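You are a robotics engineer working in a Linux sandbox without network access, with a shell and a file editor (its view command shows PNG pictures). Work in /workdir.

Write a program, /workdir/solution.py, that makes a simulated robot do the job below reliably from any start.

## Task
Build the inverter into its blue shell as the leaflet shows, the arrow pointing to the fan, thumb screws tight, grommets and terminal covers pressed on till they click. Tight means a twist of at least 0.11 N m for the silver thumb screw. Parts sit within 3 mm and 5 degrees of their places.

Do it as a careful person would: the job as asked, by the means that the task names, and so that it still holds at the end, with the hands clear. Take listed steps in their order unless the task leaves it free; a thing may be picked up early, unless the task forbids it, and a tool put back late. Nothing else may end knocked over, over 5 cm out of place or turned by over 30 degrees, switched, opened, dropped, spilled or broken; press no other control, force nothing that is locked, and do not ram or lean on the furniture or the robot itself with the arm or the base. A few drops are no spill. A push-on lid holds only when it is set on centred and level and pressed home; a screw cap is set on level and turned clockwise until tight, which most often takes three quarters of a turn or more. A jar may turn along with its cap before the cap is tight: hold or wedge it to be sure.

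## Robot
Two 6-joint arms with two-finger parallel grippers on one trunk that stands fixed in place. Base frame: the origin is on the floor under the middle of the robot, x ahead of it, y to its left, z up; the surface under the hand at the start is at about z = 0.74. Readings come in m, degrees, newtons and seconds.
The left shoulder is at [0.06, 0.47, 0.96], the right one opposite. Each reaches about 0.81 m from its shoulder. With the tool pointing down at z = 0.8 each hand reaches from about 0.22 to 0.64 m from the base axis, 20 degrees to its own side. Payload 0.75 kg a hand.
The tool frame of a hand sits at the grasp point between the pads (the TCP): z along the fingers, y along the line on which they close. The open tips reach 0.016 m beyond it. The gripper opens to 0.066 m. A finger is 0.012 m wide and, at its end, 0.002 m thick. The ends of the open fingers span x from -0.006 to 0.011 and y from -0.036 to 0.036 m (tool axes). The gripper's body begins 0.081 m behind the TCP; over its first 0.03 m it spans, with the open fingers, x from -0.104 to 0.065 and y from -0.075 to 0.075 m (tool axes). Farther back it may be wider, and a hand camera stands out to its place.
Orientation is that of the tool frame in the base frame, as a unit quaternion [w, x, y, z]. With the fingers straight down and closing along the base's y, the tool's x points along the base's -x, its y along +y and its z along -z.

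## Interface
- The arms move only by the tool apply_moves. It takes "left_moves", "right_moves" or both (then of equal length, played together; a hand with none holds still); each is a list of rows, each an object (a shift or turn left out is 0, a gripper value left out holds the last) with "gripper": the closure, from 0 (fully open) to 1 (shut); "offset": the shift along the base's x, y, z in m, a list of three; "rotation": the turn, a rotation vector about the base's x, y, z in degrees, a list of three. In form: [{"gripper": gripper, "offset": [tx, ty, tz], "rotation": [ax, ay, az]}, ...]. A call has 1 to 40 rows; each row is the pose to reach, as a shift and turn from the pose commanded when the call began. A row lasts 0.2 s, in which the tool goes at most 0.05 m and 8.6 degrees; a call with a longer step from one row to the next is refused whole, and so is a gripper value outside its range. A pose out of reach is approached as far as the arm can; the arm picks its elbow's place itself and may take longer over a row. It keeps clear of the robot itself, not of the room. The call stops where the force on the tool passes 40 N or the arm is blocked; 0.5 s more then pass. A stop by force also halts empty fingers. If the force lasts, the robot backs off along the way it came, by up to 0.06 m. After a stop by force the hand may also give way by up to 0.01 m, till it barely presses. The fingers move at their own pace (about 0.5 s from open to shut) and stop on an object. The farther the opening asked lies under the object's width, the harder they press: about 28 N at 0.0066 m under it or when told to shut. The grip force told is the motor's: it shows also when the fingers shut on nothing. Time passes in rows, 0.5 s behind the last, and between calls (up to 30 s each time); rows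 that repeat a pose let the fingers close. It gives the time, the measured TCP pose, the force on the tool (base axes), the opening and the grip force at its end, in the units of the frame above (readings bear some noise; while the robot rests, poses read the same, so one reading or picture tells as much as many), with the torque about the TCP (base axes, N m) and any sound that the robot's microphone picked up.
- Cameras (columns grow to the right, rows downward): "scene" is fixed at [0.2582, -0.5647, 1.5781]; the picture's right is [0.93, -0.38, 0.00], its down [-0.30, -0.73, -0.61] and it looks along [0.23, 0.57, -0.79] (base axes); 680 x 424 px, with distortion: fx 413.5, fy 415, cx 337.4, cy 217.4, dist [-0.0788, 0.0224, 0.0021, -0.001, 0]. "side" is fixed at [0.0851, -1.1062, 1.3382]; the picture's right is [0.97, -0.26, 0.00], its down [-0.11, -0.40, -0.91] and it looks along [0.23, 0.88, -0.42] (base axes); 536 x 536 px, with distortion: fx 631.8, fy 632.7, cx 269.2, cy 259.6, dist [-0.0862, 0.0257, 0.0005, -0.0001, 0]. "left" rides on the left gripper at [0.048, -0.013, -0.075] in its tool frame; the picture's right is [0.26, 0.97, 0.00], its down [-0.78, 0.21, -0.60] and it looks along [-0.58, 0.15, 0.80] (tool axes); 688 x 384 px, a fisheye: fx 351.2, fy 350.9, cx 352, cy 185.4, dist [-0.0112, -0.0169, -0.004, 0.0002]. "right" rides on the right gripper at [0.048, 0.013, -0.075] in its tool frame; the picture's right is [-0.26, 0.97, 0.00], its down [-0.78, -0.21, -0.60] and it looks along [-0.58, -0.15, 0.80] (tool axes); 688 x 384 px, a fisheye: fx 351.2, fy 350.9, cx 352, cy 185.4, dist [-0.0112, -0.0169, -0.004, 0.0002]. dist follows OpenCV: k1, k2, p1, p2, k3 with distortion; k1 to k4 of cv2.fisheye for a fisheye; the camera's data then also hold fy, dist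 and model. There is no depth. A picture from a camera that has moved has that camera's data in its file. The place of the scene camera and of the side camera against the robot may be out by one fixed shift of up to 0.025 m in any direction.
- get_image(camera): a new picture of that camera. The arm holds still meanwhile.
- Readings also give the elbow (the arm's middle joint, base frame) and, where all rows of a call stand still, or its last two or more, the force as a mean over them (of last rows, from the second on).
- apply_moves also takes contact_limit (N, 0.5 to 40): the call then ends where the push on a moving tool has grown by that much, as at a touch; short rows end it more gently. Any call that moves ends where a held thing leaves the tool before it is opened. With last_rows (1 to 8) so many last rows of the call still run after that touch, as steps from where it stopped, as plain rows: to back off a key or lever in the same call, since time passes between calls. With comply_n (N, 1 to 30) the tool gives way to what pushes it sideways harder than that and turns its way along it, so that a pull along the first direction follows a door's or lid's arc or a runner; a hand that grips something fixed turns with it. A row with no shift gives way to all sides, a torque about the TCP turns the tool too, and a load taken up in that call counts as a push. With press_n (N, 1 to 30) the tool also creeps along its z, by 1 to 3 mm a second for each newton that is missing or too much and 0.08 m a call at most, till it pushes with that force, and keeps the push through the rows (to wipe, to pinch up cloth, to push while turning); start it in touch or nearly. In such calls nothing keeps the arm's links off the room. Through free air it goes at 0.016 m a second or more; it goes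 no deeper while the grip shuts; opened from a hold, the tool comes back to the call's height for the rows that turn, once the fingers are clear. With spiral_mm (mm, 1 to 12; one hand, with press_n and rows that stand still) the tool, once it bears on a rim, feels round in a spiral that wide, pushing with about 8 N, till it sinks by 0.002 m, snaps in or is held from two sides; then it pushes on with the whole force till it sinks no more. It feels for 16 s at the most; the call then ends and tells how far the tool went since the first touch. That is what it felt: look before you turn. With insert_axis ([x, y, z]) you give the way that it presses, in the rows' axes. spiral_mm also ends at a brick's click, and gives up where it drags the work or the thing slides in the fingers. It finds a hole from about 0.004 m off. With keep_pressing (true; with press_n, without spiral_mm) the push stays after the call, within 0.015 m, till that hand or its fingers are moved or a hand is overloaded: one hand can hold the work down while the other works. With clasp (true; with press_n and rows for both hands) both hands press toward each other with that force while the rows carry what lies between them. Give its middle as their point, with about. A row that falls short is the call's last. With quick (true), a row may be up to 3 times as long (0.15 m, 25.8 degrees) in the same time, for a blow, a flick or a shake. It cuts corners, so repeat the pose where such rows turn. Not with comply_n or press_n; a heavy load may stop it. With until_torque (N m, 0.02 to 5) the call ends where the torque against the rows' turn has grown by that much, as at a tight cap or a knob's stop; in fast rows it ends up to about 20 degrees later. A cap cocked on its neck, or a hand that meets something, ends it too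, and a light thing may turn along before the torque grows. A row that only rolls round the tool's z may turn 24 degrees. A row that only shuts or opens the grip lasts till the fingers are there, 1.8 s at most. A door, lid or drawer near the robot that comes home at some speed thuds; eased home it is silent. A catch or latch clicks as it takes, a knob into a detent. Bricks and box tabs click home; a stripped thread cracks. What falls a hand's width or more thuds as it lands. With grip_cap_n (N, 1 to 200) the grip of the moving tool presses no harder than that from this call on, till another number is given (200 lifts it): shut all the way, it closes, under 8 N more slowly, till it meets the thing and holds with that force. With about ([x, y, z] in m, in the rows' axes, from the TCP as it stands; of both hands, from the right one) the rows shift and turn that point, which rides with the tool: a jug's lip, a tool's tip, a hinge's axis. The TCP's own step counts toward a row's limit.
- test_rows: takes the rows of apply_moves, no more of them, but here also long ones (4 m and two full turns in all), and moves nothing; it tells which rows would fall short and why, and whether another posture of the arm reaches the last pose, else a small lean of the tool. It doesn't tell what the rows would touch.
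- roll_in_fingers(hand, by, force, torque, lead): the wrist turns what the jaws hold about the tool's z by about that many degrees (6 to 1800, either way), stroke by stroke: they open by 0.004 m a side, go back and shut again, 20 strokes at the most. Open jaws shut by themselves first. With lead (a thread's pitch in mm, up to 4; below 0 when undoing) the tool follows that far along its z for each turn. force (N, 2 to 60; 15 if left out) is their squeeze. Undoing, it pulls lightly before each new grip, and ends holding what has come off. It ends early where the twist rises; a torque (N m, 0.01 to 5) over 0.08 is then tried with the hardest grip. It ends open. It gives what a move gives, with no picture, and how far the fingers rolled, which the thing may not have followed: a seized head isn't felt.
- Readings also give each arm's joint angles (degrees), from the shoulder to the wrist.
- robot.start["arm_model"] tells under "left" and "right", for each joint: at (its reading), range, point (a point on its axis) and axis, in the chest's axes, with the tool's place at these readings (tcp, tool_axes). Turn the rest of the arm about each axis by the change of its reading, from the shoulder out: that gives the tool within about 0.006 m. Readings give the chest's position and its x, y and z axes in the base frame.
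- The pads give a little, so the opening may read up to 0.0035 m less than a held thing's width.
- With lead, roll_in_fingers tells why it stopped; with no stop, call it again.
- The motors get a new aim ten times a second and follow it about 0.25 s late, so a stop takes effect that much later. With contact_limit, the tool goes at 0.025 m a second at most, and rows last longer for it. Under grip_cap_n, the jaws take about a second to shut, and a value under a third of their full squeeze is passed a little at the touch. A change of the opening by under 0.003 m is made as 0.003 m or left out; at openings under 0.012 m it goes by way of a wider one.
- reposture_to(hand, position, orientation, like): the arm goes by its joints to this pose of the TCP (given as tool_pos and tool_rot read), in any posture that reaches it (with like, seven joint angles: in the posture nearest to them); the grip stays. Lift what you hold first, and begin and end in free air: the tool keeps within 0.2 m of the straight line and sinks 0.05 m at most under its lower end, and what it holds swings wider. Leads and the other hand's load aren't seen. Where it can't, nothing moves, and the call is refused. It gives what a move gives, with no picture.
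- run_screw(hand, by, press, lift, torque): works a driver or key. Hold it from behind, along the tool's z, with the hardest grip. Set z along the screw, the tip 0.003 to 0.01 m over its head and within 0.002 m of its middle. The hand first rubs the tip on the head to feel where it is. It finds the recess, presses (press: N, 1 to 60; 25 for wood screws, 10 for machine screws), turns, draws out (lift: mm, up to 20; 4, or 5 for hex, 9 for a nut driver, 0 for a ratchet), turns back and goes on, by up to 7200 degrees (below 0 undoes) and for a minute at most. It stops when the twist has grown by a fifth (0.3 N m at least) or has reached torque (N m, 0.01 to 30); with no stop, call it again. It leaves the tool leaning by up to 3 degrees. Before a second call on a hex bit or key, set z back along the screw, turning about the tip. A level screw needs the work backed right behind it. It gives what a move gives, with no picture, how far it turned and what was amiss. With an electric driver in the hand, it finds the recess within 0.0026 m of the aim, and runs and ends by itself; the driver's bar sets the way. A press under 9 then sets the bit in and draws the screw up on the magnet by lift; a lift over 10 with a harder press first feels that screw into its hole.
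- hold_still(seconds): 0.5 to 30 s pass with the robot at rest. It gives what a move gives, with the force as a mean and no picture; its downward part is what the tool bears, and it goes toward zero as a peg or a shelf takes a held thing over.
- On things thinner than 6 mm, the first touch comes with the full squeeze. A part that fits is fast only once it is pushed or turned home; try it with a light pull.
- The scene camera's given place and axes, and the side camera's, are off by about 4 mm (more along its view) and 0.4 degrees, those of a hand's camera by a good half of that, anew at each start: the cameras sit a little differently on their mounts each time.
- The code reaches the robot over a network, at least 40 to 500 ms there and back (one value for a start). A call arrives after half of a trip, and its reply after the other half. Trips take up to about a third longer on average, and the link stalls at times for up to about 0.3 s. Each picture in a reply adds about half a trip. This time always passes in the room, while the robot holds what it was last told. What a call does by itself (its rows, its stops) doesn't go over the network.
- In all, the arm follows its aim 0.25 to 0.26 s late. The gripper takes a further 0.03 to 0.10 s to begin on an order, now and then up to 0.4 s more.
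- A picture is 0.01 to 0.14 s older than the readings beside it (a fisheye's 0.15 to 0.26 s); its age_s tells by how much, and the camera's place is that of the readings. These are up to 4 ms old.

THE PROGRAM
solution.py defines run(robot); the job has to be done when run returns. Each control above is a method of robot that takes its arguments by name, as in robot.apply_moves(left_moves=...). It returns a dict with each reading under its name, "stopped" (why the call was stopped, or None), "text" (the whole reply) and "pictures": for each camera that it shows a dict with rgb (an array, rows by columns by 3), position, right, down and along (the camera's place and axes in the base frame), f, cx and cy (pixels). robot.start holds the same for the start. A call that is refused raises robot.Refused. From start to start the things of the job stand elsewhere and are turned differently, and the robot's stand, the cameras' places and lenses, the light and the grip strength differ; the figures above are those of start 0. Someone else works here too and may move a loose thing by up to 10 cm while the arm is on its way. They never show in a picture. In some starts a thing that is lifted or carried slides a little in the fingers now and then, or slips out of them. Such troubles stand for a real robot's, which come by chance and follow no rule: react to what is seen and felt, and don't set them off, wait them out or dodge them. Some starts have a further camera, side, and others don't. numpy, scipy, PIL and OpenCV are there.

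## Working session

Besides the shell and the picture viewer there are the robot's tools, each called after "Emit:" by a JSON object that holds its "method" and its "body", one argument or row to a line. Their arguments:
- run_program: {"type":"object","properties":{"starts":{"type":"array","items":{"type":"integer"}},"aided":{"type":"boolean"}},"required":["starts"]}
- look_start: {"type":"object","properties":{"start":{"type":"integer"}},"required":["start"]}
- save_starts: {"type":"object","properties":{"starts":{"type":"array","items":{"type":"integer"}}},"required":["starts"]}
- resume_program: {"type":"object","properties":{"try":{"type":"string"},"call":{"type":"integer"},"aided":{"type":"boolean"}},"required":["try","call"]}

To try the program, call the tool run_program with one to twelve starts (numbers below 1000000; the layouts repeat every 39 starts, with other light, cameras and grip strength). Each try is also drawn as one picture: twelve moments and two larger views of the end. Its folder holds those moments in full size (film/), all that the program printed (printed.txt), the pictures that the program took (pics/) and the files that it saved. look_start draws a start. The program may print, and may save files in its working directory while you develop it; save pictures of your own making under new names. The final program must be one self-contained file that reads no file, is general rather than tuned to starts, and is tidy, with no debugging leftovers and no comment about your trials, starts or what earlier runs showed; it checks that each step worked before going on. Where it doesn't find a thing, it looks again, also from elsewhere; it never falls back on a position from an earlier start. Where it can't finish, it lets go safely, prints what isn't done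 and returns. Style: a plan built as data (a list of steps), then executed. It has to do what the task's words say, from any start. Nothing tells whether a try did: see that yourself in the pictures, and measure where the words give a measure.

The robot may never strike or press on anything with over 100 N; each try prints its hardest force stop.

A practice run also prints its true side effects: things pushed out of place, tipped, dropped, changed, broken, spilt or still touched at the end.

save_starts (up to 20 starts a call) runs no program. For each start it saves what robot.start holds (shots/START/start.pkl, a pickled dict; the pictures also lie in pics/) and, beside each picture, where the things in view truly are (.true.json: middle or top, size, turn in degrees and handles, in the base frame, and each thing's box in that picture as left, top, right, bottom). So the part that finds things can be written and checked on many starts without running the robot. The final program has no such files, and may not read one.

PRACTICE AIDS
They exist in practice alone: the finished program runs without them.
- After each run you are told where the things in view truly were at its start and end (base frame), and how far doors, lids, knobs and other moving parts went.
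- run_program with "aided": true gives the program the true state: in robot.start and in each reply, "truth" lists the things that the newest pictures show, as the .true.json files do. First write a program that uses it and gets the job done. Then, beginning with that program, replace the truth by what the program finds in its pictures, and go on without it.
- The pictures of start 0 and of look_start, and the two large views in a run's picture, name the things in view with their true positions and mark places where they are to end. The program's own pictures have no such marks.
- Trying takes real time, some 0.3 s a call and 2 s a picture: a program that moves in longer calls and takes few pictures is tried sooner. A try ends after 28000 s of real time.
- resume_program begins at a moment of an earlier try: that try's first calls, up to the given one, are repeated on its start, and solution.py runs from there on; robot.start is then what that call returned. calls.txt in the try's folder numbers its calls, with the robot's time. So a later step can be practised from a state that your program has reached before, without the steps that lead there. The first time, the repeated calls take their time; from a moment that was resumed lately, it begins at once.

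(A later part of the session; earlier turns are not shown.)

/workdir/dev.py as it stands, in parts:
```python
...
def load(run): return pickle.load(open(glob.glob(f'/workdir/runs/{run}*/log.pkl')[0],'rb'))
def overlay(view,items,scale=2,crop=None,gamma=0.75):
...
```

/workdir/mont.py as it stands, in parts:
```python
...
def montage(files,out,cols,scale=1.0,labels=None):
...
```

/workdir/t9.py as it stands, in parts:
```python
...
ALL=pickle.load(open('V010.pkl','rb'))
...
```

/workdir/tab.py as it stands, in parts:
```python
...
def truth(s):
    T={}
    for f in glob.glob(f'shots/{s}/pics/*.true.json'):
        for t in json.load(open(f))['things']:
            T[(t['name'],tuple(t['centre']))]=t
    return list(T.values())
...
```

```bash
cd /workdir && cat dev.py dev2.py mk.py t9.py tab.py; sed -n 1,60p t2.py
```

```text
import os; os.environ["OMP_NUM_THREADS"]=os.environ["OPENBLAS_NUM_THREADS"]="1"
import pickle,glob,json,os,sys,time
for _f in sorted(glob.glob('/workdir/src/[a-h]_*.py')): exec(compile(open(_f).read(),_f,'exec'))
from mont import montage
np.set_printoptions(linewidth=200,precision=2,suppress=True)
def load(run): return pickle.load(open(glob.glob(f'/workdir/runs/{run}*/log.pkl')[0],'rb'))
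def overlay(view,items,scale=2,crop=None,gamma=0.75):
    im=(255*(view.rgb[:,:,::-1]/255.)**gamma).astype(np.uint8)
    im=cv2.resize(im,None,fx=scale,fy=scale,interpolation=cv2.INTER_CUBIC)
    cols=[(0,0,255),(0,255,0),(255,0,255),(0,255,255),(255,255,0)]
    for k,(shape,T) in enumerate(items):
        Tc=inv(view.T)@T
        idx=shape.outline(inv(Tc)[:3,3]); P=apply(Tc,shape.samples[idx,:3]); uv=view.pixels(P)
        for u,v in (uv+.5)*scale-.5:
            if -5<u<1e4 and -5<v<1e4: cv2.circle(im,(int(round(u)),int(round(v))),0 if scale<2.5 else 1,cols[k%5],-1)
    if crop is not None:
        x0,y0,x1,y1=[int(c*scale) for c in crop]; im=im[y0:y1,x0:x1]
    return np.ascontiguousarray(im)
def grid(im,x0,y0,scale,step=20):
    im=im.copy()
    for x in range((x0//step+1)*step,x0+int(im.shape[1]/scale),step):
        X_=int((x-x0+.5)*scale); cv2.line(im,(X_,0),(X_,6),(0,255,255),1); cv2.putText(im,str(x),(X_-12,30),0,0.35,(0,255,255),1)
        for y in range((y0//step+1)*step,y0+int(im.shape[0]/scale),step):
            cv2.circle(im,(X_,int((y-y0+.5)*scale)),1,(0,255,255),-1)
    for y in range((y0//step+1)*step,y0+int(im.shape[0]/scale),step):
        Y_=int((y-y0+.5)*scale); cv2.putText(im,str(y),(2,Y_+4),0,0.35,(0,255,255),1)
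    return im
def tool_of(r,h):
    q=r[h+'_tool_rot']; return pose(r[h+'_tool_pos'],Rotation.from_quat(list(q[1:])+list(q[:1])).as_matrix())
def tune(make,params,obs,fixed=(),rounds=(4,3,2,2),prior=1.0,verbose=True):
    """obs: list of dict(view,T,spread[,guess,extra]); joint fit of the dims and each pose (Schur)"""
    P=dict(params); names=[k for k in P if k not in fixed]; P0=dict(P)
    for o in obs: o.setdefault('guess',o['T'].copy())
    for reach in rounds:
        H=np.eye(len(names))/prior**2/25; b=np.array([P0[k]-P[k] for k in names])/prior**2/25; cov=[]
        cache={}
        for o in obs:
            ex=o.get('extra',{}); key=repr(ex)
            if key not in cache:
                sh=make(**P,**ex); S=sh.samples; D=[]
                for k in names:
                    s2=make(**{**P,k:P[k]+0.01},**ex)
                    # move each sample as its solid's nearest edge moves
                    d=np.zeros((len(S),3))
                    for si,(a,c) in enumerate(zip(sh.solids,s2.solids)):
                        dc=(c.corners-a.corners)/0.01
                        if not np.abs(dc).max()>1e-9 or not a.drawn: continue
                        rows=np.flatnonzero(S[:,13]==si); j=0
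                        for e in a.edges:
                            cnt=max(1,round(norm(e[1]-e[0])/sh.spacing)); t=((np.arange(cnt)+.5)/cnt)[:,None]
                            i0=np.abs(a.corners-e[0]).sum(1).argmin(); i1=np.abs(a.corners-e[1]).sum(1).argmin()
                            d[rows[j:j+cnt]]=dc[i0]*(1-t)+dc[i1]*t; j+=cnt
                    D.append(d)
                cache[key]=(sh,np.array(D))
            sh,D=cache[key]; v=o['view']
            f=fit_shape(v,sh,o['guess'],o['spread'],(reach,),start=o['T'],hidden_by=o.get('hid',())); o['T']=f.T; o['cover']=f.cover; cov.append(f.cover)
            sa=inv(v.T)@f.T; e=find_edges(v,sh,sa,reach,[(a,inv(v.T)@b_) for a,b_ in o.get('hid',())])
            if len(e.index)<6: continue
            miss,J=edge_misfit(v,sa,e); sc=max(.6,reach/3); w=e.weights/(1+(miss/sc)**2)**2
            Jd=np.einsum('knj,nj->nk',D[:,e.index],J[:,:3])
            pr=np.linalg.inv(o['spread']); A=pr+J.T@(w[:,None]*J); B=J.T@(w[:,None]*Jd); g=J.T@(w*miss)-pr@twist(inv(o['guess'])@f.T)
            H+=Jd.T@(w[:,None]*Jd)-B.T@np.linalg.solve(A,B); b+=Jd.T@(w*miss)-B.T@np.linalg.solve(A,g)
        st=np.linalg.solve(H,b)
        for k,s in zip(names,st): P[k]+=s
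    sd=np.sqrt(np.diag(np.linalg.inv(H)))
    if verbose: print('cover',np.round(np.percentile(cov,[0,10,50,90]),2),', '.join(f'{k}={P[k]:.2f}'+(f'(±{s:.1f})' if s>.15 else '') for k,s in zip(names,sd)))
    return P
MOUNT={'left':pose((.048,-.013,-.075),Rotation.from_matrix([[0.256, -0.7758, -0.5766], [0.9667, 0.2053, 0.153], [0, -0.5965, 0.8026]]).as_matrix())}
MOUNT['right']=np.diag([1,-1,1,1.])@MOUNT['left']@np.diag([-1,1,1,1.])
_mk={}
def finger_clear(v,M,gap):
    key=(M.tobytes(),round(gap*2000))
    if key not in _mk:
        w,h=v.size; uv=np.stack(np.meshgrid(np.arange(0.5,w,2),np.arange(0.5,h,2)),-1).reshape(-1,2)
        rays=v.rays(uv); hit=(fingers(gap*1000).cast(M[:3,3],rays@M[:3,:3].T)[1]>=0)|(rays[:,2]<0.5)
        m=cv2.resize(hit.reshape(h//2,w//2).astype(np.uint8),(w,h),interpolation=cv2.INTER_NEAREST)
        _mk[key]=1-cv2.dilate(m,np.ones((5,5),np.uint8))
    return _mk[key]
def calib(pic,h,gap):
    v=View(pic,MOUNT[h]); f=fit_shape(v,fingers(gap*1000),np.eye(4),doubt(2.2,.22),(24,16,10,6,4,3,3)); return inv(f.T)@MOUNT[h],f
def views(run,tag=None):
    L=load(run); M={}; out=[]
    for l in L:
        h=l['cam']
        if h not in MOUNT: continue
        gap=l['r'][h+'_finger_gap']
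        if h not in M:
            d=glob.glob(f'/workdir/runs/{run}*/pics/000_{h}.png')[0]; p=json.load(open(d[:-3]+'json')); p['rgb']=cv2.imread(d)[:,:,::-1].copy()
            M[h]=calib(p,h,0.066)[0]
        v=View(l['pic']); v.tool=v.T@inv(MOUNT[h]); v.M=M[h]; v.T=v.tool@M[h]; v.clear=finger_clear(v,M[h],gap); v.hand=h; v.l=l; v.q=np.array(l['r'][h+'_joint angles'])
        if tag is None or l['tag'] in tag: out.append(v)
    return out
from dev import *
def start_pic(run,h):
    d=glob.glob(f'/workdir/runs/{run}*/pics/000_{h}.png')[0]; p=json.load(open(d[:-3]+'json')); p['rgb']=cv2.imread(d)[:,:,::-1].copy(); return p
def views2(run):
    out=[]; M={h:calib(start_pic(run,h),h,.066)[0] for h in MOUNT}
    for l in load(run):
        if 'pic' not in l: continue
        h=l['h']; v=View(l['pic']); v.tool=v.T@inv(MOUNT[h]); v.M=M[h]; v.T=v.tool@M[h]; v.clear=finger_clear(v,M[h],l['r'][h+'_finger_gap']); v.hand=h; v.q=Chain(h).inverse(v.tool,l['q']); v.tag=l['tag']; v.truth=l.get('truth'); v.run=run
        if v.q is None: v.q=l['q']
        out.append(v)
    return out
def crop_at(v,p,half=50,scale=3,items=()):
    u,w=np.clip(v.project(np.array(p)).astype(int),half,v.size-half)
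    return overlay(v,items,scale,(u-half,w-half,u+half,w+half))
from t9 import *
Q=list(itertools.product((1,-1),repeat=2))
def fan(w,h,t,fw,fd,f0,f1,tx,tz,tr,tl,nr,nl):
    s=[box((-w,w),(-t,t),(0,h),'black'),box((-fw,fw),(t,fd),(f0,f1),'black'),lathe((0,0,22),[(-2.2,18),(-t,18)],'grille',axis=1,sides=12,drawn=False)]
    for a,p in ((1,'red'),(-1,'black')):
        s+=[lathe((a*tx,0,tz),[(-t,tr+.3),(-tl+1.5,tr),(-tl,tr-1.5)],p,axis=1,sides=16,crease=60),lathe((a*tx,0,tz),[(t,nr),(nl,nr)],'brass',axis=1,sides=8,crease=60)]
    return Shape(s,1.5)
Pfan=dict(w=42.5,h=55,t=.9,fw=19,fd=13,f0=3,f1=41,tx=27.5,tz=39,tr=6.6,tl=24,nr=3.9,nl=8)
def outlet(w,h,t,a0,a1,b0,b1,d,z0,z1,e0,e1,ed,ez0,ez1,s0,s1,sz0,sz1,sd,si):
    return Shape([box((-w,w),(-t,t),(0,h),'black'),box((a0,a1),(t,d),(z0,z1),'black'),box((b0,b1),(t,d),(z0,z1),'black'),box((e0,e1),(-ed,-t),(ez0,ez1),'black'),
        box((s0,s1),(-sd,-t),(sz0,sz1),'red'),box((s0-.5,s1+.5),(t,si),(sz0,sz1),'black')],1.5)
Poutlet=dict(w=42.5,h=55,t=.9,a0=-31,a1=-9.5,b0=-3.5,b1=18,d=18,z0=9,z1=44,e0=-34,e1=21,ed=4.8,ez0=3,ez1=51,s0=23,s1=30.5,sz0=28,sz1=43,sd=4,si=5)
def board(L,W,z0,z1,h0,h1,hy0,hy1,hz,hb,t0,t1,ty0,ty1,tz,cx,cy,cr,cz,dx,dy0,dy1,dr,dz,ox,oy,oz,orr,ow,r0,r1,ry0,ry1,rz):
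    s=[box((-L,L),(-W,W),(z0,z1),'green'),box((h0,h1),(hy0,hy1),(hb,hz),'white'),box((h0,h1),(hy0,hy0+3),(z1,hb),'white',drawn=False),
       box((t0,t1),(ty0,ty1),(tz-.3,tz),'yellow'),box((t0,t0+.3),(ty0,ty1),(7,tz),'yellow'),box((t1-.3,t1),(ty0,ty1),(7,tz),'yellow'),box((t0+.3,t1-.3),(ty0,ty1),(z1,tz-.3),'black',drawn=False),
       box((t0+9,t1-9),(ty0-7,ty1+8),(10,tz-8),'mixed',drawn=False),
       lathe((ox,oy,oz),[(-ow,orr-4),(-ow+4,orr),(ow-4,orr),(ow,orr-4)],'copper',axis=0,sides=14,crease=90),
       box((r0,r1),(ry0,ry1),(z1,rz),'red'),box((16,74),(-41,-36),(z1,22),'mixed',drawn=False)]
    for x,y,r,z in ((cx,cy,cr,cz),(dx,dy0,dr,dz),(dx,dy1,dr,dz)):
        s+=[lathe((x,y,0),[(z1,r+.6),(z-.1,r+.6)],'black',sides=12,drawn=False),lathe((x,y,0),[(z-.1,r),(z,r)],'white',sides=12)]
    return Shape(s,2.0)
Pboard=dict(L=84,W=41,z0=1.5,z1=3.1,h0=-56,h1=10,hy0=17.5,hy1=40,hz=47,hb=33,t0=-45.5,t1=-1.5,ty0=-11,ty1=3,tz=46,cx=3,cy=-31,cr=6.5,cz=36,dx=-65,dy0=-18,dy1=-1,dr=5.3,dz=34,ox=74,oy=-17,oz=21,orr=17.5,ow=9.5,r0=53,r1=77,ry0=3,ry1=12,rz=22)
def upper(L,W,H,fx,fy,fz,hx,hy,hr):
    s=[box((-L,L),(-W,W),(H-2,H),'blue')]
    for a in (1,-1): s+=[box((-L,L),(a*43,a*W),(0,H-2),'blue'),box((-fx,fx),(a*(fy-1.6),a*fy),(H,fz),'blue')]
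    s+=[box((-fx,fx),(y-.8,y+.8),(H,fz),'blue') for y in (-12,-4,4,12)]
    s+=[lathe((a*hx,b*hy,0),[(H,hr),(H+.1,hr)],'hole',sides=12) for a,b in Q]
    return Shape(s,2.0)
Pupper=dict(L=118,W=46,H=30,fx=73,fy=20.8,fz=42,hx=101,hy=37.5,hr=2.5)
def liner(L,W,t,h,lt):
    return Shape([box((-L,L),(-W,W),(0,t),'pale')]+[box((-L,L),(a*(W-lt),a*W),(t,h),'pale') for a in (1,-1)],2.0)
Pliner=dict(L=83.5,W=34,t=.8,h=4,lt=.6)
def pad(L,W,t): return Shape([box((-L,L),(-W,W),(0,t),'pink')],1.5)
Ppad=dict(L=30,W=10,t=3)
def grommet(R,H,b,r,r0,br): return Shape([lathe((0,0,0),[(b,R),(H,R)],'black'),lathe((0,0,0),[(0,r0),(b,r)],'black',sides=12),lathe((0,0,0),[(H,br),(H+.2,br)],'brass',sides=16)],1.0)
Pgrommet=dict(R=7.5,H=17,b=8,r=3.6,r0=3.4,br=3.3)
def screw(R,H,b,cr,c,r): return Shape([lathe((0,0,0),[(b,R),(H,R)],'silver'),lathe((0,0,0),[(c,cr),(b,cr)],'silver',sides=12),lathe((0,0,0),[(0,r),(c,r)],'silver',sides=12)],.7)
Pscrew=dict(R=7.4,H=22,b=13,cr=3.5,c=10,r=1.5)
def cover(R,H): return Shape([lathe((0,0,0),[(0,R),(H,R)],'black')],1.0)
Pcover=dict(R=9.4,H=19)
for p in ('hole','mixed','grille'): PAINTS[p]=(0,180,(0,1.0),(0,9.0))
def start_pose(key,t):
    F=frame(t)
    if key=='fan': return F@shift(0,.0055,.003)
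    if key=='outlet': return F@shift(0,-.006,.003)
    if key=='board': return F@turn(Z,-90)
    if key in('liner','pad'): return F@shift(z=.016)
    if key=='grommet': return F@shift(z=t['foot_top_z'][0]-.74)
    return F
if __name__=='__main__':
  for key in sys.argv[1:]:
    make=globals()[key]; P=globals()['P'+key]; sh=make(**P); obs=[]
    for v in ALL:
        if v.tag!=key and not(key in('fan','outlet') and v.tag in('fan','outlet')): continue
        t=v.truth if v.tag==key else [t for t in TR[v.run] if key in t['name']][0]
        if key=='pad' and t['tilt']>5: continue
        S=start_pose(key,t); sp=carried(inv(S)@v.tool,doubt(2.5,.7)); hid=[]
        if key in('fan','outlet'):
            o={'fan':'outlet','outlet':'fan'}[key]; hid=[(globals()[o](**globals()['P'+o]),start_pose(o,[t for t in TR[v.run] if o in t['name']][0]))]; sp=sp+doubt(1,[3,.3,.3])
        f=fit_shape(v,sh,S,sp,(14,10,6,4,3,2),hid)
        if f.seen>25: obs.append(dict(view=v,T=f.T,guess=S,spread=sp,hid=hid,cover=f.cover))
    print(key,len(obs),np.array([o['cover'] for o in obs]))
    fixed={'fan':('w','h'),'outlet':('w','h'),'board':('L','z1'),'upper':('L',),'liner':('L','t','lt'),'pad':('L',),'grommet':('R',),'cover':()}[key]
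    P=tune(make,P,[o for o in obs if o['cover']>.2],fixed,rounds=(5,4,3,2,2,2)); sh=make(**P); pickle.dump(P,open(f'P{key}.pkl','wb')); pickle.dump(obs,open(f'obs_{key}.pkl','wb'))
    half={'fan':110,'outlet':110,'grommet':50,'cover':50,'pad':110}.get(key,190)
    montage([crop_at(o['view'],apply(o['T'],sh.corners.mean(0)),half,round(220/half,1),[(sh,o['T'])]) for o in obs[::max(1,len(obs)//4)][:4]],f'v/{key}.png',4)
from dev2 import *
ALL=pickle.load(open('V010.pkl','rb'))
def frame(t): return flat(*t['centre'][:2],t['yaw'])
def rect(v,F,o,ax,ay,x,y,res=5,gamma=.6):
    xs=np.arange(x[0],x[1],1/res); ys=np.arange(y[1],y[0],-1/res); P=np.array(o)+xs[None,:,None]*np.array(ax)+ys[:,None,None]*np.array(ay)
    uv=v.project(apply(F,P*MM)).astype(np.float32); im=cv2.remap(v.rgb[:,:,::-1].copy(),uv[...,0],uv[...,1],cv2.INTER_CUBIC); im=(255*(im/255.)**gamma).astype(np.uint8)
    for a in range(-200,200,10):
        for b in range(-200,200,10):
            if x[0]<a<x[1] and y[0]<b<y[1]: cv2.circle(im,(int((a-x[0])*res),int((y[1]-b)*res)),1,(0,255,255),-1)
        if x[0]<a<x[1]: cv2.putText(im,str(a),(int((a-x[0])*res)-10,im.shape[0]-4),0,.35,(0,255,0),1)
        if y[0]<a<y[1]: cv2.putText(im,str(a),(1,int((y[1]-a)*res)+4),0,.35,(0,255,0),1)
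    return im
def best(tags,Ff,normal,centre,n=3):
    out=[]
    for v in ALL:
        if v.tag not in tags: continue
        F=Ff(v); c=apply(F,np.array(centre)*MM); d=v.T[:3,3]-c; uv=v.project(c+np.random.default_rng(0).uniform(-.03,.03,(40,3)))
        ok=((uv>0)&(uv<v.size-1)).all(1); vis=(v.sample(v.clear,uv)[0]*ok).mean()
        out.append((unit(d)@F[:3,:3]@normal*vis**2/norm(d)**.3,len(out),v))
    return [o[2] for o in sorted(out,reverse=True)[:n]]
TR={r:pickle.load(open(f'runs/{r}/truth.pkl','rb')) for r in ('010_start0','010_start8','010_start15')}
def FR(key): return lambda v: frame([t for t in TR[v.run] if key in t['name']][0])
if __name__=='__main__':
    print([t for t in TR['010_start0'] if 'end' in t['name']])
    ims=[]
    for key in ('fan','outlet'):
        for nrm in ((0,1,.3),(0,-1,.3),(0,0,1)):
            for v in best(('fan','outlet'),FR(key),np.array(nrm),(0,0,35),2): ims.append(crop_at(v,apply(FR(key)(v),[0,0,.035]),120,2))
    montage(ims,'v/a.png',4)
import json,glob,pickle,numpy as np,collections
def truth(s):
    T={}
    for f in glob.glob(f'shots/{s}/pics/*.true.json'):
        for t in json.load(open(f))['things']:
            T[(t['name'],tuple(t['centre']))]=t
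    return list(T.values())
if __name__=='__main__':
    by=collections.defaultdict(list)
    for s in range(39):
        for t in truth(s): by[t['name']].append((s,t))
    for n,l in by.items():
        print('==',n,len(l), set(tuple(t['size']) for s,t in l), set(k for s,t in l for k in t))
        if 'screw' in n or 'grommet' in n or 'cover' in n:
            c=np.array([t['centre'] for s,t in l]); print(c.min(0),c.max(0), collections.Counter((t['tilt'],tuple(t['foot_top_z'])) for s,t in l))
        else:
            print('; '.join(f"{s}:{t['centre'][0]:.3f},{t['centre'][1]:.3f},{t['centre'][2]:.3f} {t['yaw']:.0f}/{t['tilt']}" for s,t in l))
from dev import *
Q=list(itertools.product((1,-1),repeat=2))
def make(L,fl,wi,wy,wz,fx,fy,fz,li,lz,rx,rt,rz,px,py,pz,pr,ph,hx,hy,hr,lx0,lx1,ly0,ly1,so,si0,si1,sy,wo):
    s=[box((-L,L),(-wy,wy),(0,fl),'blue'),box((lx0,lx1),(ly0,ly1),(fz,fz+.1),'yellow')]
    for a in (1,-1):
        s+=[box((-L,L),(a*wi,a*wy),(0,wz),'blue'),box((-fx,fx),(a*wy,a*fy),(fz-2,fz),'blue'),box((-fx,fx),(a*(fy-2),a*fy),(0,fz),'blue'),
            box((-L,L),(a*wy,a*wo),(12,wz-2.5),'blue',drawn=False),
            box((-rx,rx),(a*li,a*wi),(0,lz),'blue'),box((a*rx,a*(rx+rt)),(-wi,wi),(0,rz),'blue')]
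    for a,b in Q:
        s+=[lathe((a*px,b*py,0),[(fl,pr),(pz,pr)],'brass',sides=12),lathe((a*px,b*py,0),[(pz,ph),(pz+.1,ph)],'black',sides=12),
            lathe((a*hx,b*hy,0),[(fz,hr),(fz+.1,hr)],'black',sides=12),
            box((a*so,a*L),(b*sy,b*wi),(0,wz),'blue'),box((a*si0,a*si1),(b*sy,b*wi),(0,wz),'blue')]
    return Shape(s,2.0)
P=dict(L=118,fl=2,wi=43,wy=45,wz=30,fx=95,fy=72,fz=8.7,li=35,lz=6,rx=85,rt=2,rz=10,px=101.5,py=37.5,pz=59,pr=4,ph=1.7,hx=70,hy=61.5,hr=3.2,lx0=-48.3,lx1=9.3,ly0=-68.6,ly1=-52.2,so=116,si0=108,si1=110,sy=40,wo=46)
if __name__=='__main__':
    sh=make(**P); obs=[]; t=time.time()
    for run,S in (('007_start8',flat(.46,.02,-90)),('007_start15',flat(.446,.021,-25)),('007_start22',flat(.485,.052,-133))):
        for v in views(run,['shell']):
            sp=carried(inv(S)@v.tool,doubt(5,3))
            f=fit_shape(v,sh,S,sp,(40,30,20,14,10,6,4,2,2))
            obs.append(dict(view=v,T=f.T,guess=S,spread=sp,cover=f.cover,seen=f.seen,run=run))
    print(time.time()-t,len(sh.samples),len(sh.planes)); print(np.array([o['cover'] for o in obs]))
    pickle.dump(obs,open('obs_shell.pkl','wb'))
    montage([overlay(o['view'],[(sh,o['T'])],1.4) for o in obs[:4]],'v/a.png',2)
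```

View /workdir/start0/pics/000_scene.png

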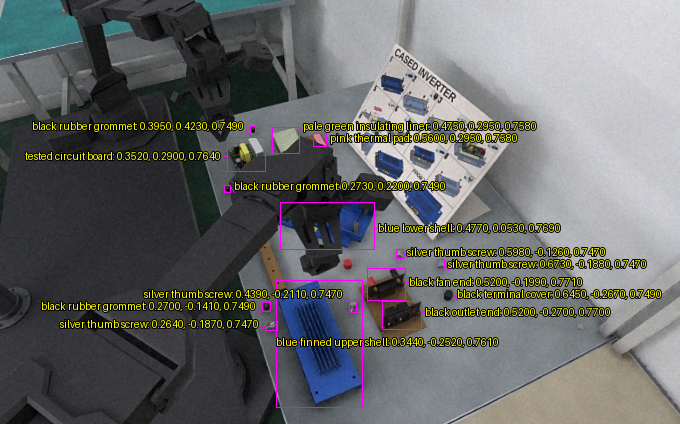

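```bash
cd /workdir && rm -f obs_*.pkl && python -c "
import pickle
for k in 'shell fan outlet board upper liner pad grommet cover'.split():
    P=pickle.load(open(f'P{k}.pkl','rb')); print(k,{a:round(float(b),2) for a,b in P.items()})
from tab import *
for t in truth(0): print(t)
"; cat exp/views.py exp/fine.py mont.py; ls v runs; ls start0/pics shots/0 shots/0/pics; df -h /workdir | tail -1
```

```text
shell {'L': 118.0, 'fl': 2.06, 'wi': 42.9, 'wy': 46.04, 'wz': 29.6, 'fx': 95.01, 'fy': 72.0, 'fz': 8.55, 'li': 36.24, 'lz': 4.87, 'rx': 84.94, 'rt': 2.76, 'rz': 10.14, 'px': 101.03, 'py': 37.5, 'pz': 59.0, 'pr': 4.27, 'ph': 2.04, 'hx': 70.02, 'hy': 60.97, 'hr': 3.97, 'lx0': -48.14, 'lx1': 8.26, 'ly0': -68.09, 'ly1': -51.76, 'so': 115.5, 'si0': 107.72, 'si1': 110.33, 'sy': 39.85, 'wo': 46.0}
fan {'w': 42.5, 'h': 55.0, 't': 1.03, 'fw': 19.35, 'fd': 14.37, 'f0': 8.31, 'f1': 42.28, 'tx': 27.1, 'tz': 41.99, 'tr': 6.79, 'tl': 24.05, 'nr': 4.32, 'nl': 8.79}
outlet {'w': 42.5, 'h': 55.0, 't': 0.96, 'a0': -30.8, 'a1': -9.39, 'b0': -3.74, 'b1': 17.64, 'd': 18.63, 'z0': 5.28, 'z1': 45.88, 'e0': -33.11, 'e1': 20.06, 'ed': 5.47, 'ez0': 2.74, 'ez1': 49.06, 's0': 22.56, 's1': 29.95, 'sz0': 28.46, 'sz1': 45.37, 'sd': 4.35, 'si': 5.94}
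board {'L': 84.0, 'W': 41.11, 'z0': 2.93, 'z1': 3.1, 'h0': -54.94, 'h1': 10.92, 'hy0': 18.85, 'hy1': 40.81, 'hz': 47.51, 'hb': 27.25, 't0': -44.42, 't1': -0.73, 'ty0': -10.26, 'ty1': 3.97, 'tz': 47.42, 'cx': 4.02, 'cy': -31.14, 'cr': 7.01, 'cz': 38.34, 'dx': -66.25, 'dy0': -17.45, 'dy1': -0.18, 'dr': 5.74, 'dz': 29.49, 'ox': 74.51, 'oy': -15.72, 'oz': 21.87, 'orr': 18.22, 'ow': 7.4, 'r0': 55.67, 'r1': 78.93, 'ry0': 4.95, 'ry1': 13.84, 'rz': 23.44}
upper {'L': 118.0, 'W': 46.09, 'H': 30.92, 'fx': 76.85, 'fy': 46.13, 'fz': 30.91, 'hx': 101.05, 'hy': 37.49, 'hr': 2.58}
liner {'L': 83.5, 'W': 35.06, 't': 0.8, 'h': 0.85, 'lt': 0.6}
pad {'L': 30.0, 'W': 10.02, 't': 1.83}
grommet {'R': 7.5, 'H': 14.58, 'b': 6.18, 'r': 3.6, 'r0': 4.34, 'br': 3.05}
cover {'R': 9.39, 'H': 17.7}
{'name': 'blue lower shell', 'centre': [0.477, 0.053, 0.769], 'size': [0.236, 0.144, 0.059], 'yaw': -45.0, 'tilt': 0, 'foot_top_z': [0.74, 0.799], 'box': [205, 51, 386, 213]}
{'name': 'pale green insulating liner', 'centre': [0.475, 0.295, 0.758], 'size': [0.167, 0.068, 0.004], 'yaw': -90.0, 'tilt': 0, 'foot_top_z': [0.756, 0.76], 'box': [395, 136, 461, 190]}
{'name': 'tested circuit board', 'centre': [0.352, 0.29, 0.764], 'size': [0.082, 0.168, 0.048], 'yaw': 5.0, 'tilt': 0, 'foot_top_z': [0.74, 0.788], 'box': [416, 44, 550, 139]}
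{'name': 'pink thermal pad', 'centre': [0.56, 0.295, 0.758], 'size': [0.06, 0.02, 0.003], 'yaw': -90.0, 'tilt': 0, 'foot_top_z': [0.756, 0.759], 'box': [417, 204, 455, 219]}
{'name': 'blue finned upper shell', 'centre': [0.344, -0.252, 0.761], 'size': [0.236, 0.092, 0.042], 'yaw': -90.0, 'tilt': 0, 'foot_top_z': [0.74, 0.782], 'box': [-2, -71, 188, 103]}
{'name': 'black fan end', 'centre': [0.52, -0.199, 0.771], 'size': [0.085, 0.055, 0.039], 'yaw': 180.0, 'tilt': 88, 'foot_top_z': [0.742, 0.799]}
{'name': 'black outlet end', 'centre': [0.52, -0.27, 0.77], 'size': [0.085, 0.055, 0.024], 'yaw': 0.0, 'tilt': 87, 'foot_top_z': [0.742, 0.798]}
{'name': 'black rubber grommet', 'centre': [0.395, 0.423, 0.749], 'size': [0.015, 0.015, 0.017], 'yaw': 57.0, 'tilt': 0, 'foot_top_z': [0.74, 0.757], 'box': [541, 134, 553, 146]}
{'name': 'silver thumb screw', 'centre': [0.439, -0.211, 0.747], 'size': [0.015, 0.015, 0.022], 'yaw': -124.0, 'tilt': 90, 'foot_top_z': [0.74, 0.755], 'box': [101, 79, 118, 97]}
{'name': 'black rubber grommet', 'centre': [0.27, -0.141, 0.749], 'size': [0.015, 0.015, 0.017], 'yaw': 172.0, 'tilt': 0, 'foot_top_z': [0.74, 0.757], 'box': [145, -46, 165, -28]}
{'name': 'silver thumb screw', 'centre': [0.264, -0.187, 0.747], 'size': [0.015, 0.015, 0.022], 'yaw': -174.0, 'tilt': 90, 'foot_top_z': [0.74, 0.755], 'box': [117, -53, 139, -28]}
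{'name': 'black rubber grommet', 'centre': [0.273, 0.22, 0.749], 'size': [0.015, 0.015, 0.017], 'yaw': 153.0, 'tilt': 0, 'foot_top_z': [0.74, 0.757], 'box': [454, 10, 470, 25]}
{'name': 'silver thumb screw', 'centre': [0.673, -0.188, 0.747], 'size': [0.015, 0.015, 0.022], 'yaw': 66.0, 'tilt': 90, 'foot_top_z': [0.74, 0.755]}
{'name': 'black rubber grommet', 'centre': [0.309, 0.071, 0.754], 'size': [0.015, 0.015, 0.017], 'yaw': 85.0, 'tilt': 0, 'foot_top_z': [0.746, 0.763], 'box': [320, 6, 335, 21]}
{'name': 'silver thumb screw', 'centre': [0.598, -0.126, 0.747], 'size': [0.015, 0.015, 0.022], 'yaw': 60.0, 'tilt': 90, 'foot_top_z': [0.74, 0.755]}
{'name': 'black terminal cover', 'centre': [0.645, -0.267, 0.749], 'size': [0.019, 0.019, 0.019], 'yaw': -41.0, 'tilt': 0, 'foot_top_z': [0.74, 0.759]}
import pickle
np.set_printoptions(linewidth=200,precision=2,suppress=True)
def orient(a,p,tilt,roll=0): return pose(p)@turn(Z,heading(np.array(p)-a.shoulder))@turn(Y,-tilt)@POINTING_DOWN@turn(Z,roll)
HANDPTS=np.array([(x,y,z) for x in (-1,9) for y in (-36,36) for z in (16,)]+[(x,y,-40) for x in (-20,22) for y in (-55,55)]+[(x,y,-81) for x in (-30,30) for y in (-75,0,75)]+[(65,y,-72) for y in (-25,25)]+[(-104,y,-94) for y in (-25,25)])*MM
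def run(robot):
    T=robot.start['truth']; rng=np.random.default_rng(int(T[0]['centre'][0]*1e3)); A={h:Arm(robot,h) for h in ('left','right')}; log=[]
    like=np.array([30,0,90,0,80,0.])
    def park(a): a.swing_to(a.inverse(orient(a,[.3,-.45*a.sense,1.0],0),like))
    def rec(a,tag,**k): log.append(dict(tag=tag,h=a.side,q=a.q.copy(),aim=a.aim.copy(),r={x:y for x,y in a.reply.items() if x not in('pictures','truth')},**k))
    def line(a,q,step=.04):
        aim=q-a.lag(q,np.sign(q-a.q)); d=gap_between(a.forward(aim),a.forward(a.aim)); n=int(max(1,np.ceil(d[0]/step*1.1),np.ceil(d[1]/7)))
        a.play([a.aim+(aim-a.aim)*(i+1)/n for i in range(n)])
    def clear(P):
        if P[:,2].min()<.765 or (P[:,0]>.66+(P[:,2]-.76)*.3).any(): return False
        for t in T:
            if (( np.linalg.norm(P[:,:2]-t['centre'][:2],axis=1)<max(t['size'])/2+.05)&(P[:,2]<t['foot_top_z'][1]+.025)).any(): return False
        return True
    for a in A.values(): park(a)
    want={'lower':(5,.15,.3),'liner':(8,.12,.25),'board':(14,.12,.25),'pad':(5,.1,.18),'upper':(12,.12,.28),'fan':(12,.11,.2),'outlet':(12,.11,.2),'grommet':(3,.1,.15),'screw':(3,.1,.15),'cover':(6,.1,.15)}
    for h,a in A.items():
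        for t in T:
            key=[k for k in want if k in t['name']][0]; c0=np.array(t['centre'])
            if key!='lower' and (c0[1]>0)!=(h=='left'): continue
            n,d0,d1=want[key]; views=[]
            for trial in range(1500):
                c=c0+rng.uniform(-1,1,3)*[1,1,0]*max(t['size'])*.15
                R=(orient(a,c,rng.uniform(-25,45))@turn(X,rng.uniform(-35,35))@turn(Z,rng.uniform(-165,165)))[:3,:3]
                cam=np.array([.048,.013*a.sense,-.075]); al=R@unit(np.array([-.40,-.13*a.sense,.9]))
                P=pose(c-al*rng.uniform(d0,d1)-R@cam,R); q=a.inverse(P,like)
                if q is None or q[4]<15 or abs(q[3])>100 or not clear(apply(P,HANDPTS)): continue
                up=a.inverse(shift(z=max(.0,.89-P[2,3]))@P,q)
                if up is None: continue
                views.append((q,up))
                if len(views)==n: break
            for q,up in sorted(views,key=lambda v:v[0][5]):
                try: a.swing_to(up)
                except robot.Refused as e: print(e); continue
                low=norm(q-up)>.1
                if low: line(a,q)
                rec(a,key,pic=robot.get_image(camera=h)['pictures'][h],truth=t)
                if low: line(a,up)
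        park(a)
    a=A['right']; others=np.array([t['centre'] for t in T]); big=np.array([max(t['size']) for t in T])
    cands=[np.array([x,y,.8]) for x in np.arange(.44,.62,.02) for y in np.arange(-.46,.0,.02) if .42<np.hypot(x-.06,y+.47)<.56]
    spot=max(cands,key=lambda p:(np.linalg.norm(others[:,:2]-p[:2],axis=1)-big/2).min())
    def Q(z): return a.inverse(orient(a,[*spot[:2],z],0),like)
    a.swing_to(Q(.9)); a.play([a.aim]*3,1.0); line(a,Q(.77),.02); line(a,Q(.753),.005)
    base=a.aim+np.array([0,.6,.35,0,0,0]); a.play([base]*4); rec(a,'press')
    for j,amp in enumerate((.8,.4,.3,1.5,.5,4)):
        for s in (.5,1,0,-.5,-1,0):
            a.play([base+np.eye(6)[j]*amp*s]*6); rec(a,'press',j=j)
            if a.reply['stopped']: print(a.reply['stopped']); break
        if a.reply['stopped']: break
    line(a,Q(.85)); pickle.dump(log,open('log.pkl','wb')); pickle.dump(T,open('truth.pkl','wb'))
import pickle
np.set_printoptions(linewidth=200,precision=2,suppress=True)
def orient(a,p,tilt,roll=0): return pose(p)@turn(Z,heading(np.array(p)-a.shoulder))@turn(Y,-tilt)@POINTING_DOWN@turn(Z,roll)
def run(robot):
    rng=np.random.default_rng(1); A={h:Arm(robot,h) for h in ('left','right')}; log=[]
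    like=np.array([30,0,90,0,80,0.])
    for a in A.values(): a.swing_to(a.inverse(orient(a,[.3,-.45*a.sense,1.0],0),like))
    c0=np.array([t for t in robot.start['truth'] if 'lower' in t['name']][0]['centre']); c0[2]=.85
    def rec(a,tag,**k): log.append(dict(tag=tag,h=a.side,q=a.q.copy(),aim=a.aim.copy(),r={x:y for x,y in a.reply.items() if x not in('pictures','truth')},**k))
    for h,tilt,roll in (('left',15,0),('right',25,40)):
        a=A[h]; q0=a.inverse(orient(a,c0,tilt,roll),like); a.swing_to(q0); rec(a,'swing',goal=q0)
        for n in range(24):
            goal=a.inverse(shift(*rng.uniform(-.005,.005,3))@orient(a,c0,tilt,roll)@turn(Z,rng.uniform(-2,2)),q0)
            for it in range(3):
                d=goal-a.q; aim=np.where(np.abs(d)>.15,goal-a.lag(goal,np.sign(d)),a.aim)
                k=(1,2,5)[n%3]; take=np.where(np.abs(d)>.15,a.q-a.lag(a.q,np.sign(d)),a.aim)
                a.play([aim] if k==1 else [take+(aim-take)*i/(k-1) for i in range(k)]); rec(a,'fine',goal=goal,it=it,k=k)
            rec(a,'pic',pic=robot.get_image(camera=h)['pictures'][h])
            if n%4==0:
                a.read(robot.hold_still(seconds=1.0)); rec(a,'still'); a.play([a.aim]); rec(a,'still2')
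        a.swing_to(a.inverse(orient(a,[.3,-.45*a.sense,1.0],0),like))
    # pressing on the table
    a=A['right']; spot=np.array([.42,-.45,.8])
    others=np.array([t['centre'] for t in robot.start['truth']]); big=np.array([max(t['size']) for t in robot.start['truth']])
    cands=[np.array([x,y,.8]) for x in np.arange(.4,.6,.02) for y in np.arange(-.3,.0,.02) if .42<np.hypot(x-.06,y+.47)<.56]
    spot=max(cands,key=lambda p:(np.linalg.norm(others[:,:2]-p[:2],axis=1)-big/2).min()); print('spot',spot)
    def Q(z): return a.inverse(orient(a,[*spot[:2],z],0),like)
    a.swing_to(Q(.9)); a.play([a.aim]*3,1.0)
    def down(z,way=None,**k):
        g=Q(z); w=np.sign(Q(z-.01)-g)*(way or 1); aim=g-a.lag(g,w); n=max(2,int(np.ceil(norm(a.forward(aim)[:3,3]-a.forward(a.aim)[:3,3])/.02)))
        r=a.play([a.aim+(aim-a.aim)*(i+1)/n for i in range(n)],**k); rec(a,'press',z=z); print(z,np.round((a.forward(a.q)[:3,3]-[*spot[:2],0])*1000,1),a.force,a.q-a.aim,r['stopped'])
        return r
    for z in (.8,.78,.77,.765,.76,.755,.75,.745,.74,.735,.73,.72,.71,.70): down(z)
    for z in (.72,.74,.76,.8): down(z,-1)
    down(.775); r=down(.735,contact_limit=4); print(r['text'])
    a.read(robot.apply_moves(right_moves=[{}]*2)); print(a.reply['right_tool_pos'],a.force)
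    a.read(robot.apply_moves(right_moves=[{}]*5,press_n=15)); print(a.reply['text'])
    a.read(robot.apply_moves(right_moves=[{}]*2)); print(a.reply['right_tool_pos'],a.force)
    a.read(robot.apply_moves(right_moves=[{'offset':[0,0,.02]},{'offset':[0,0,.04]}])); print(a.reply['right_tool_pos'],a.force)
    pickle.dump(log,open('log.pkl','wb'))
import cv2,sys,numpy as np
def montage(files,out,cols,scale=1.0,labels=None):
    ims=[]
    for i,f in enumerate(files):
        im=cv2.imread(f) if isinstance(f,str) else f
        if im is None: continue
        im=cv2.resize(im,None,fx=scale,fy=scale,interpolation=cv2.INTER_AREA if scale<1 else cv2.INTER_CUBIC)
        cv2.putText(im,labels[i] if labels else (f[-28:] if isinstance(f,str) else str(i)),(3,14),cv2.FONT_HERSHEY_SIMPLEX,0.5,(0,255,255),1)
        ims.append(im)
    h=max(i.shape[0] for i in ims); w=max(i.shape[1] for i in ims)
    rows=(len(ims)+cols-1)//cols
    o=np.zeros((rows*h,cols*w,3),np.uint8)
    for k,im in enumerate(ims):
        r,c=divmod(k,cols); o[r*h:r*h+im.shape[0],c*w:c*w+im.shape[1]]=im
    cv2.imwrite(out,o)
if __name__=='__main__':
    montage(sys.argv[4:],sys.argv[1],int(sys.argv[2]),float(sys.argv[3]))
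runs:
003_start0
004_start0
005_start0
006_start0
006_start1
006_start2
007_start15
007_start22
007_start8
008_start15
008_start8
009_start16
009_start8
010_start0
010_start15
010_start8

v:
a.png
b.png
board.png
cover.png
fan.png
grommet.png
liner.png
outlet.png
pad.png
screw.png
upper.png
shots/0:
pics
start.pkl

shots/0/pics:
000_left.json
000_left.png
000_left.true.json
000_right.json
000_right.png
000_right.true.json
000_scene.json
000_scene.png
000_scene.true.json
000_side.json
000_side.png
000_side.true.json

start0/pics:
000_left.json
000_left.png
000_right.json
000_right.png
000_scene.json
000_scene.png
000_side.json
000_side.png
/dev/vda        252G  2.7G   79G   4% /
```

```bash
cd /workdir && ls runs/010_start0/pics | wc -l; python - <<'E'
from t9 import *
ims=[]
for tag,k in (('lower',0),('liner',1),('liner',5),('pad',2),('fan',3),('outlet',8),('screw',1),('grommet',4),('upper',2)):
    vs=[v for v in ALL if v.tag==tag]; ims.append(overlay(vs[k],[],1))
montage(ims,'v/a.png',3)
E
```

```text
174
```

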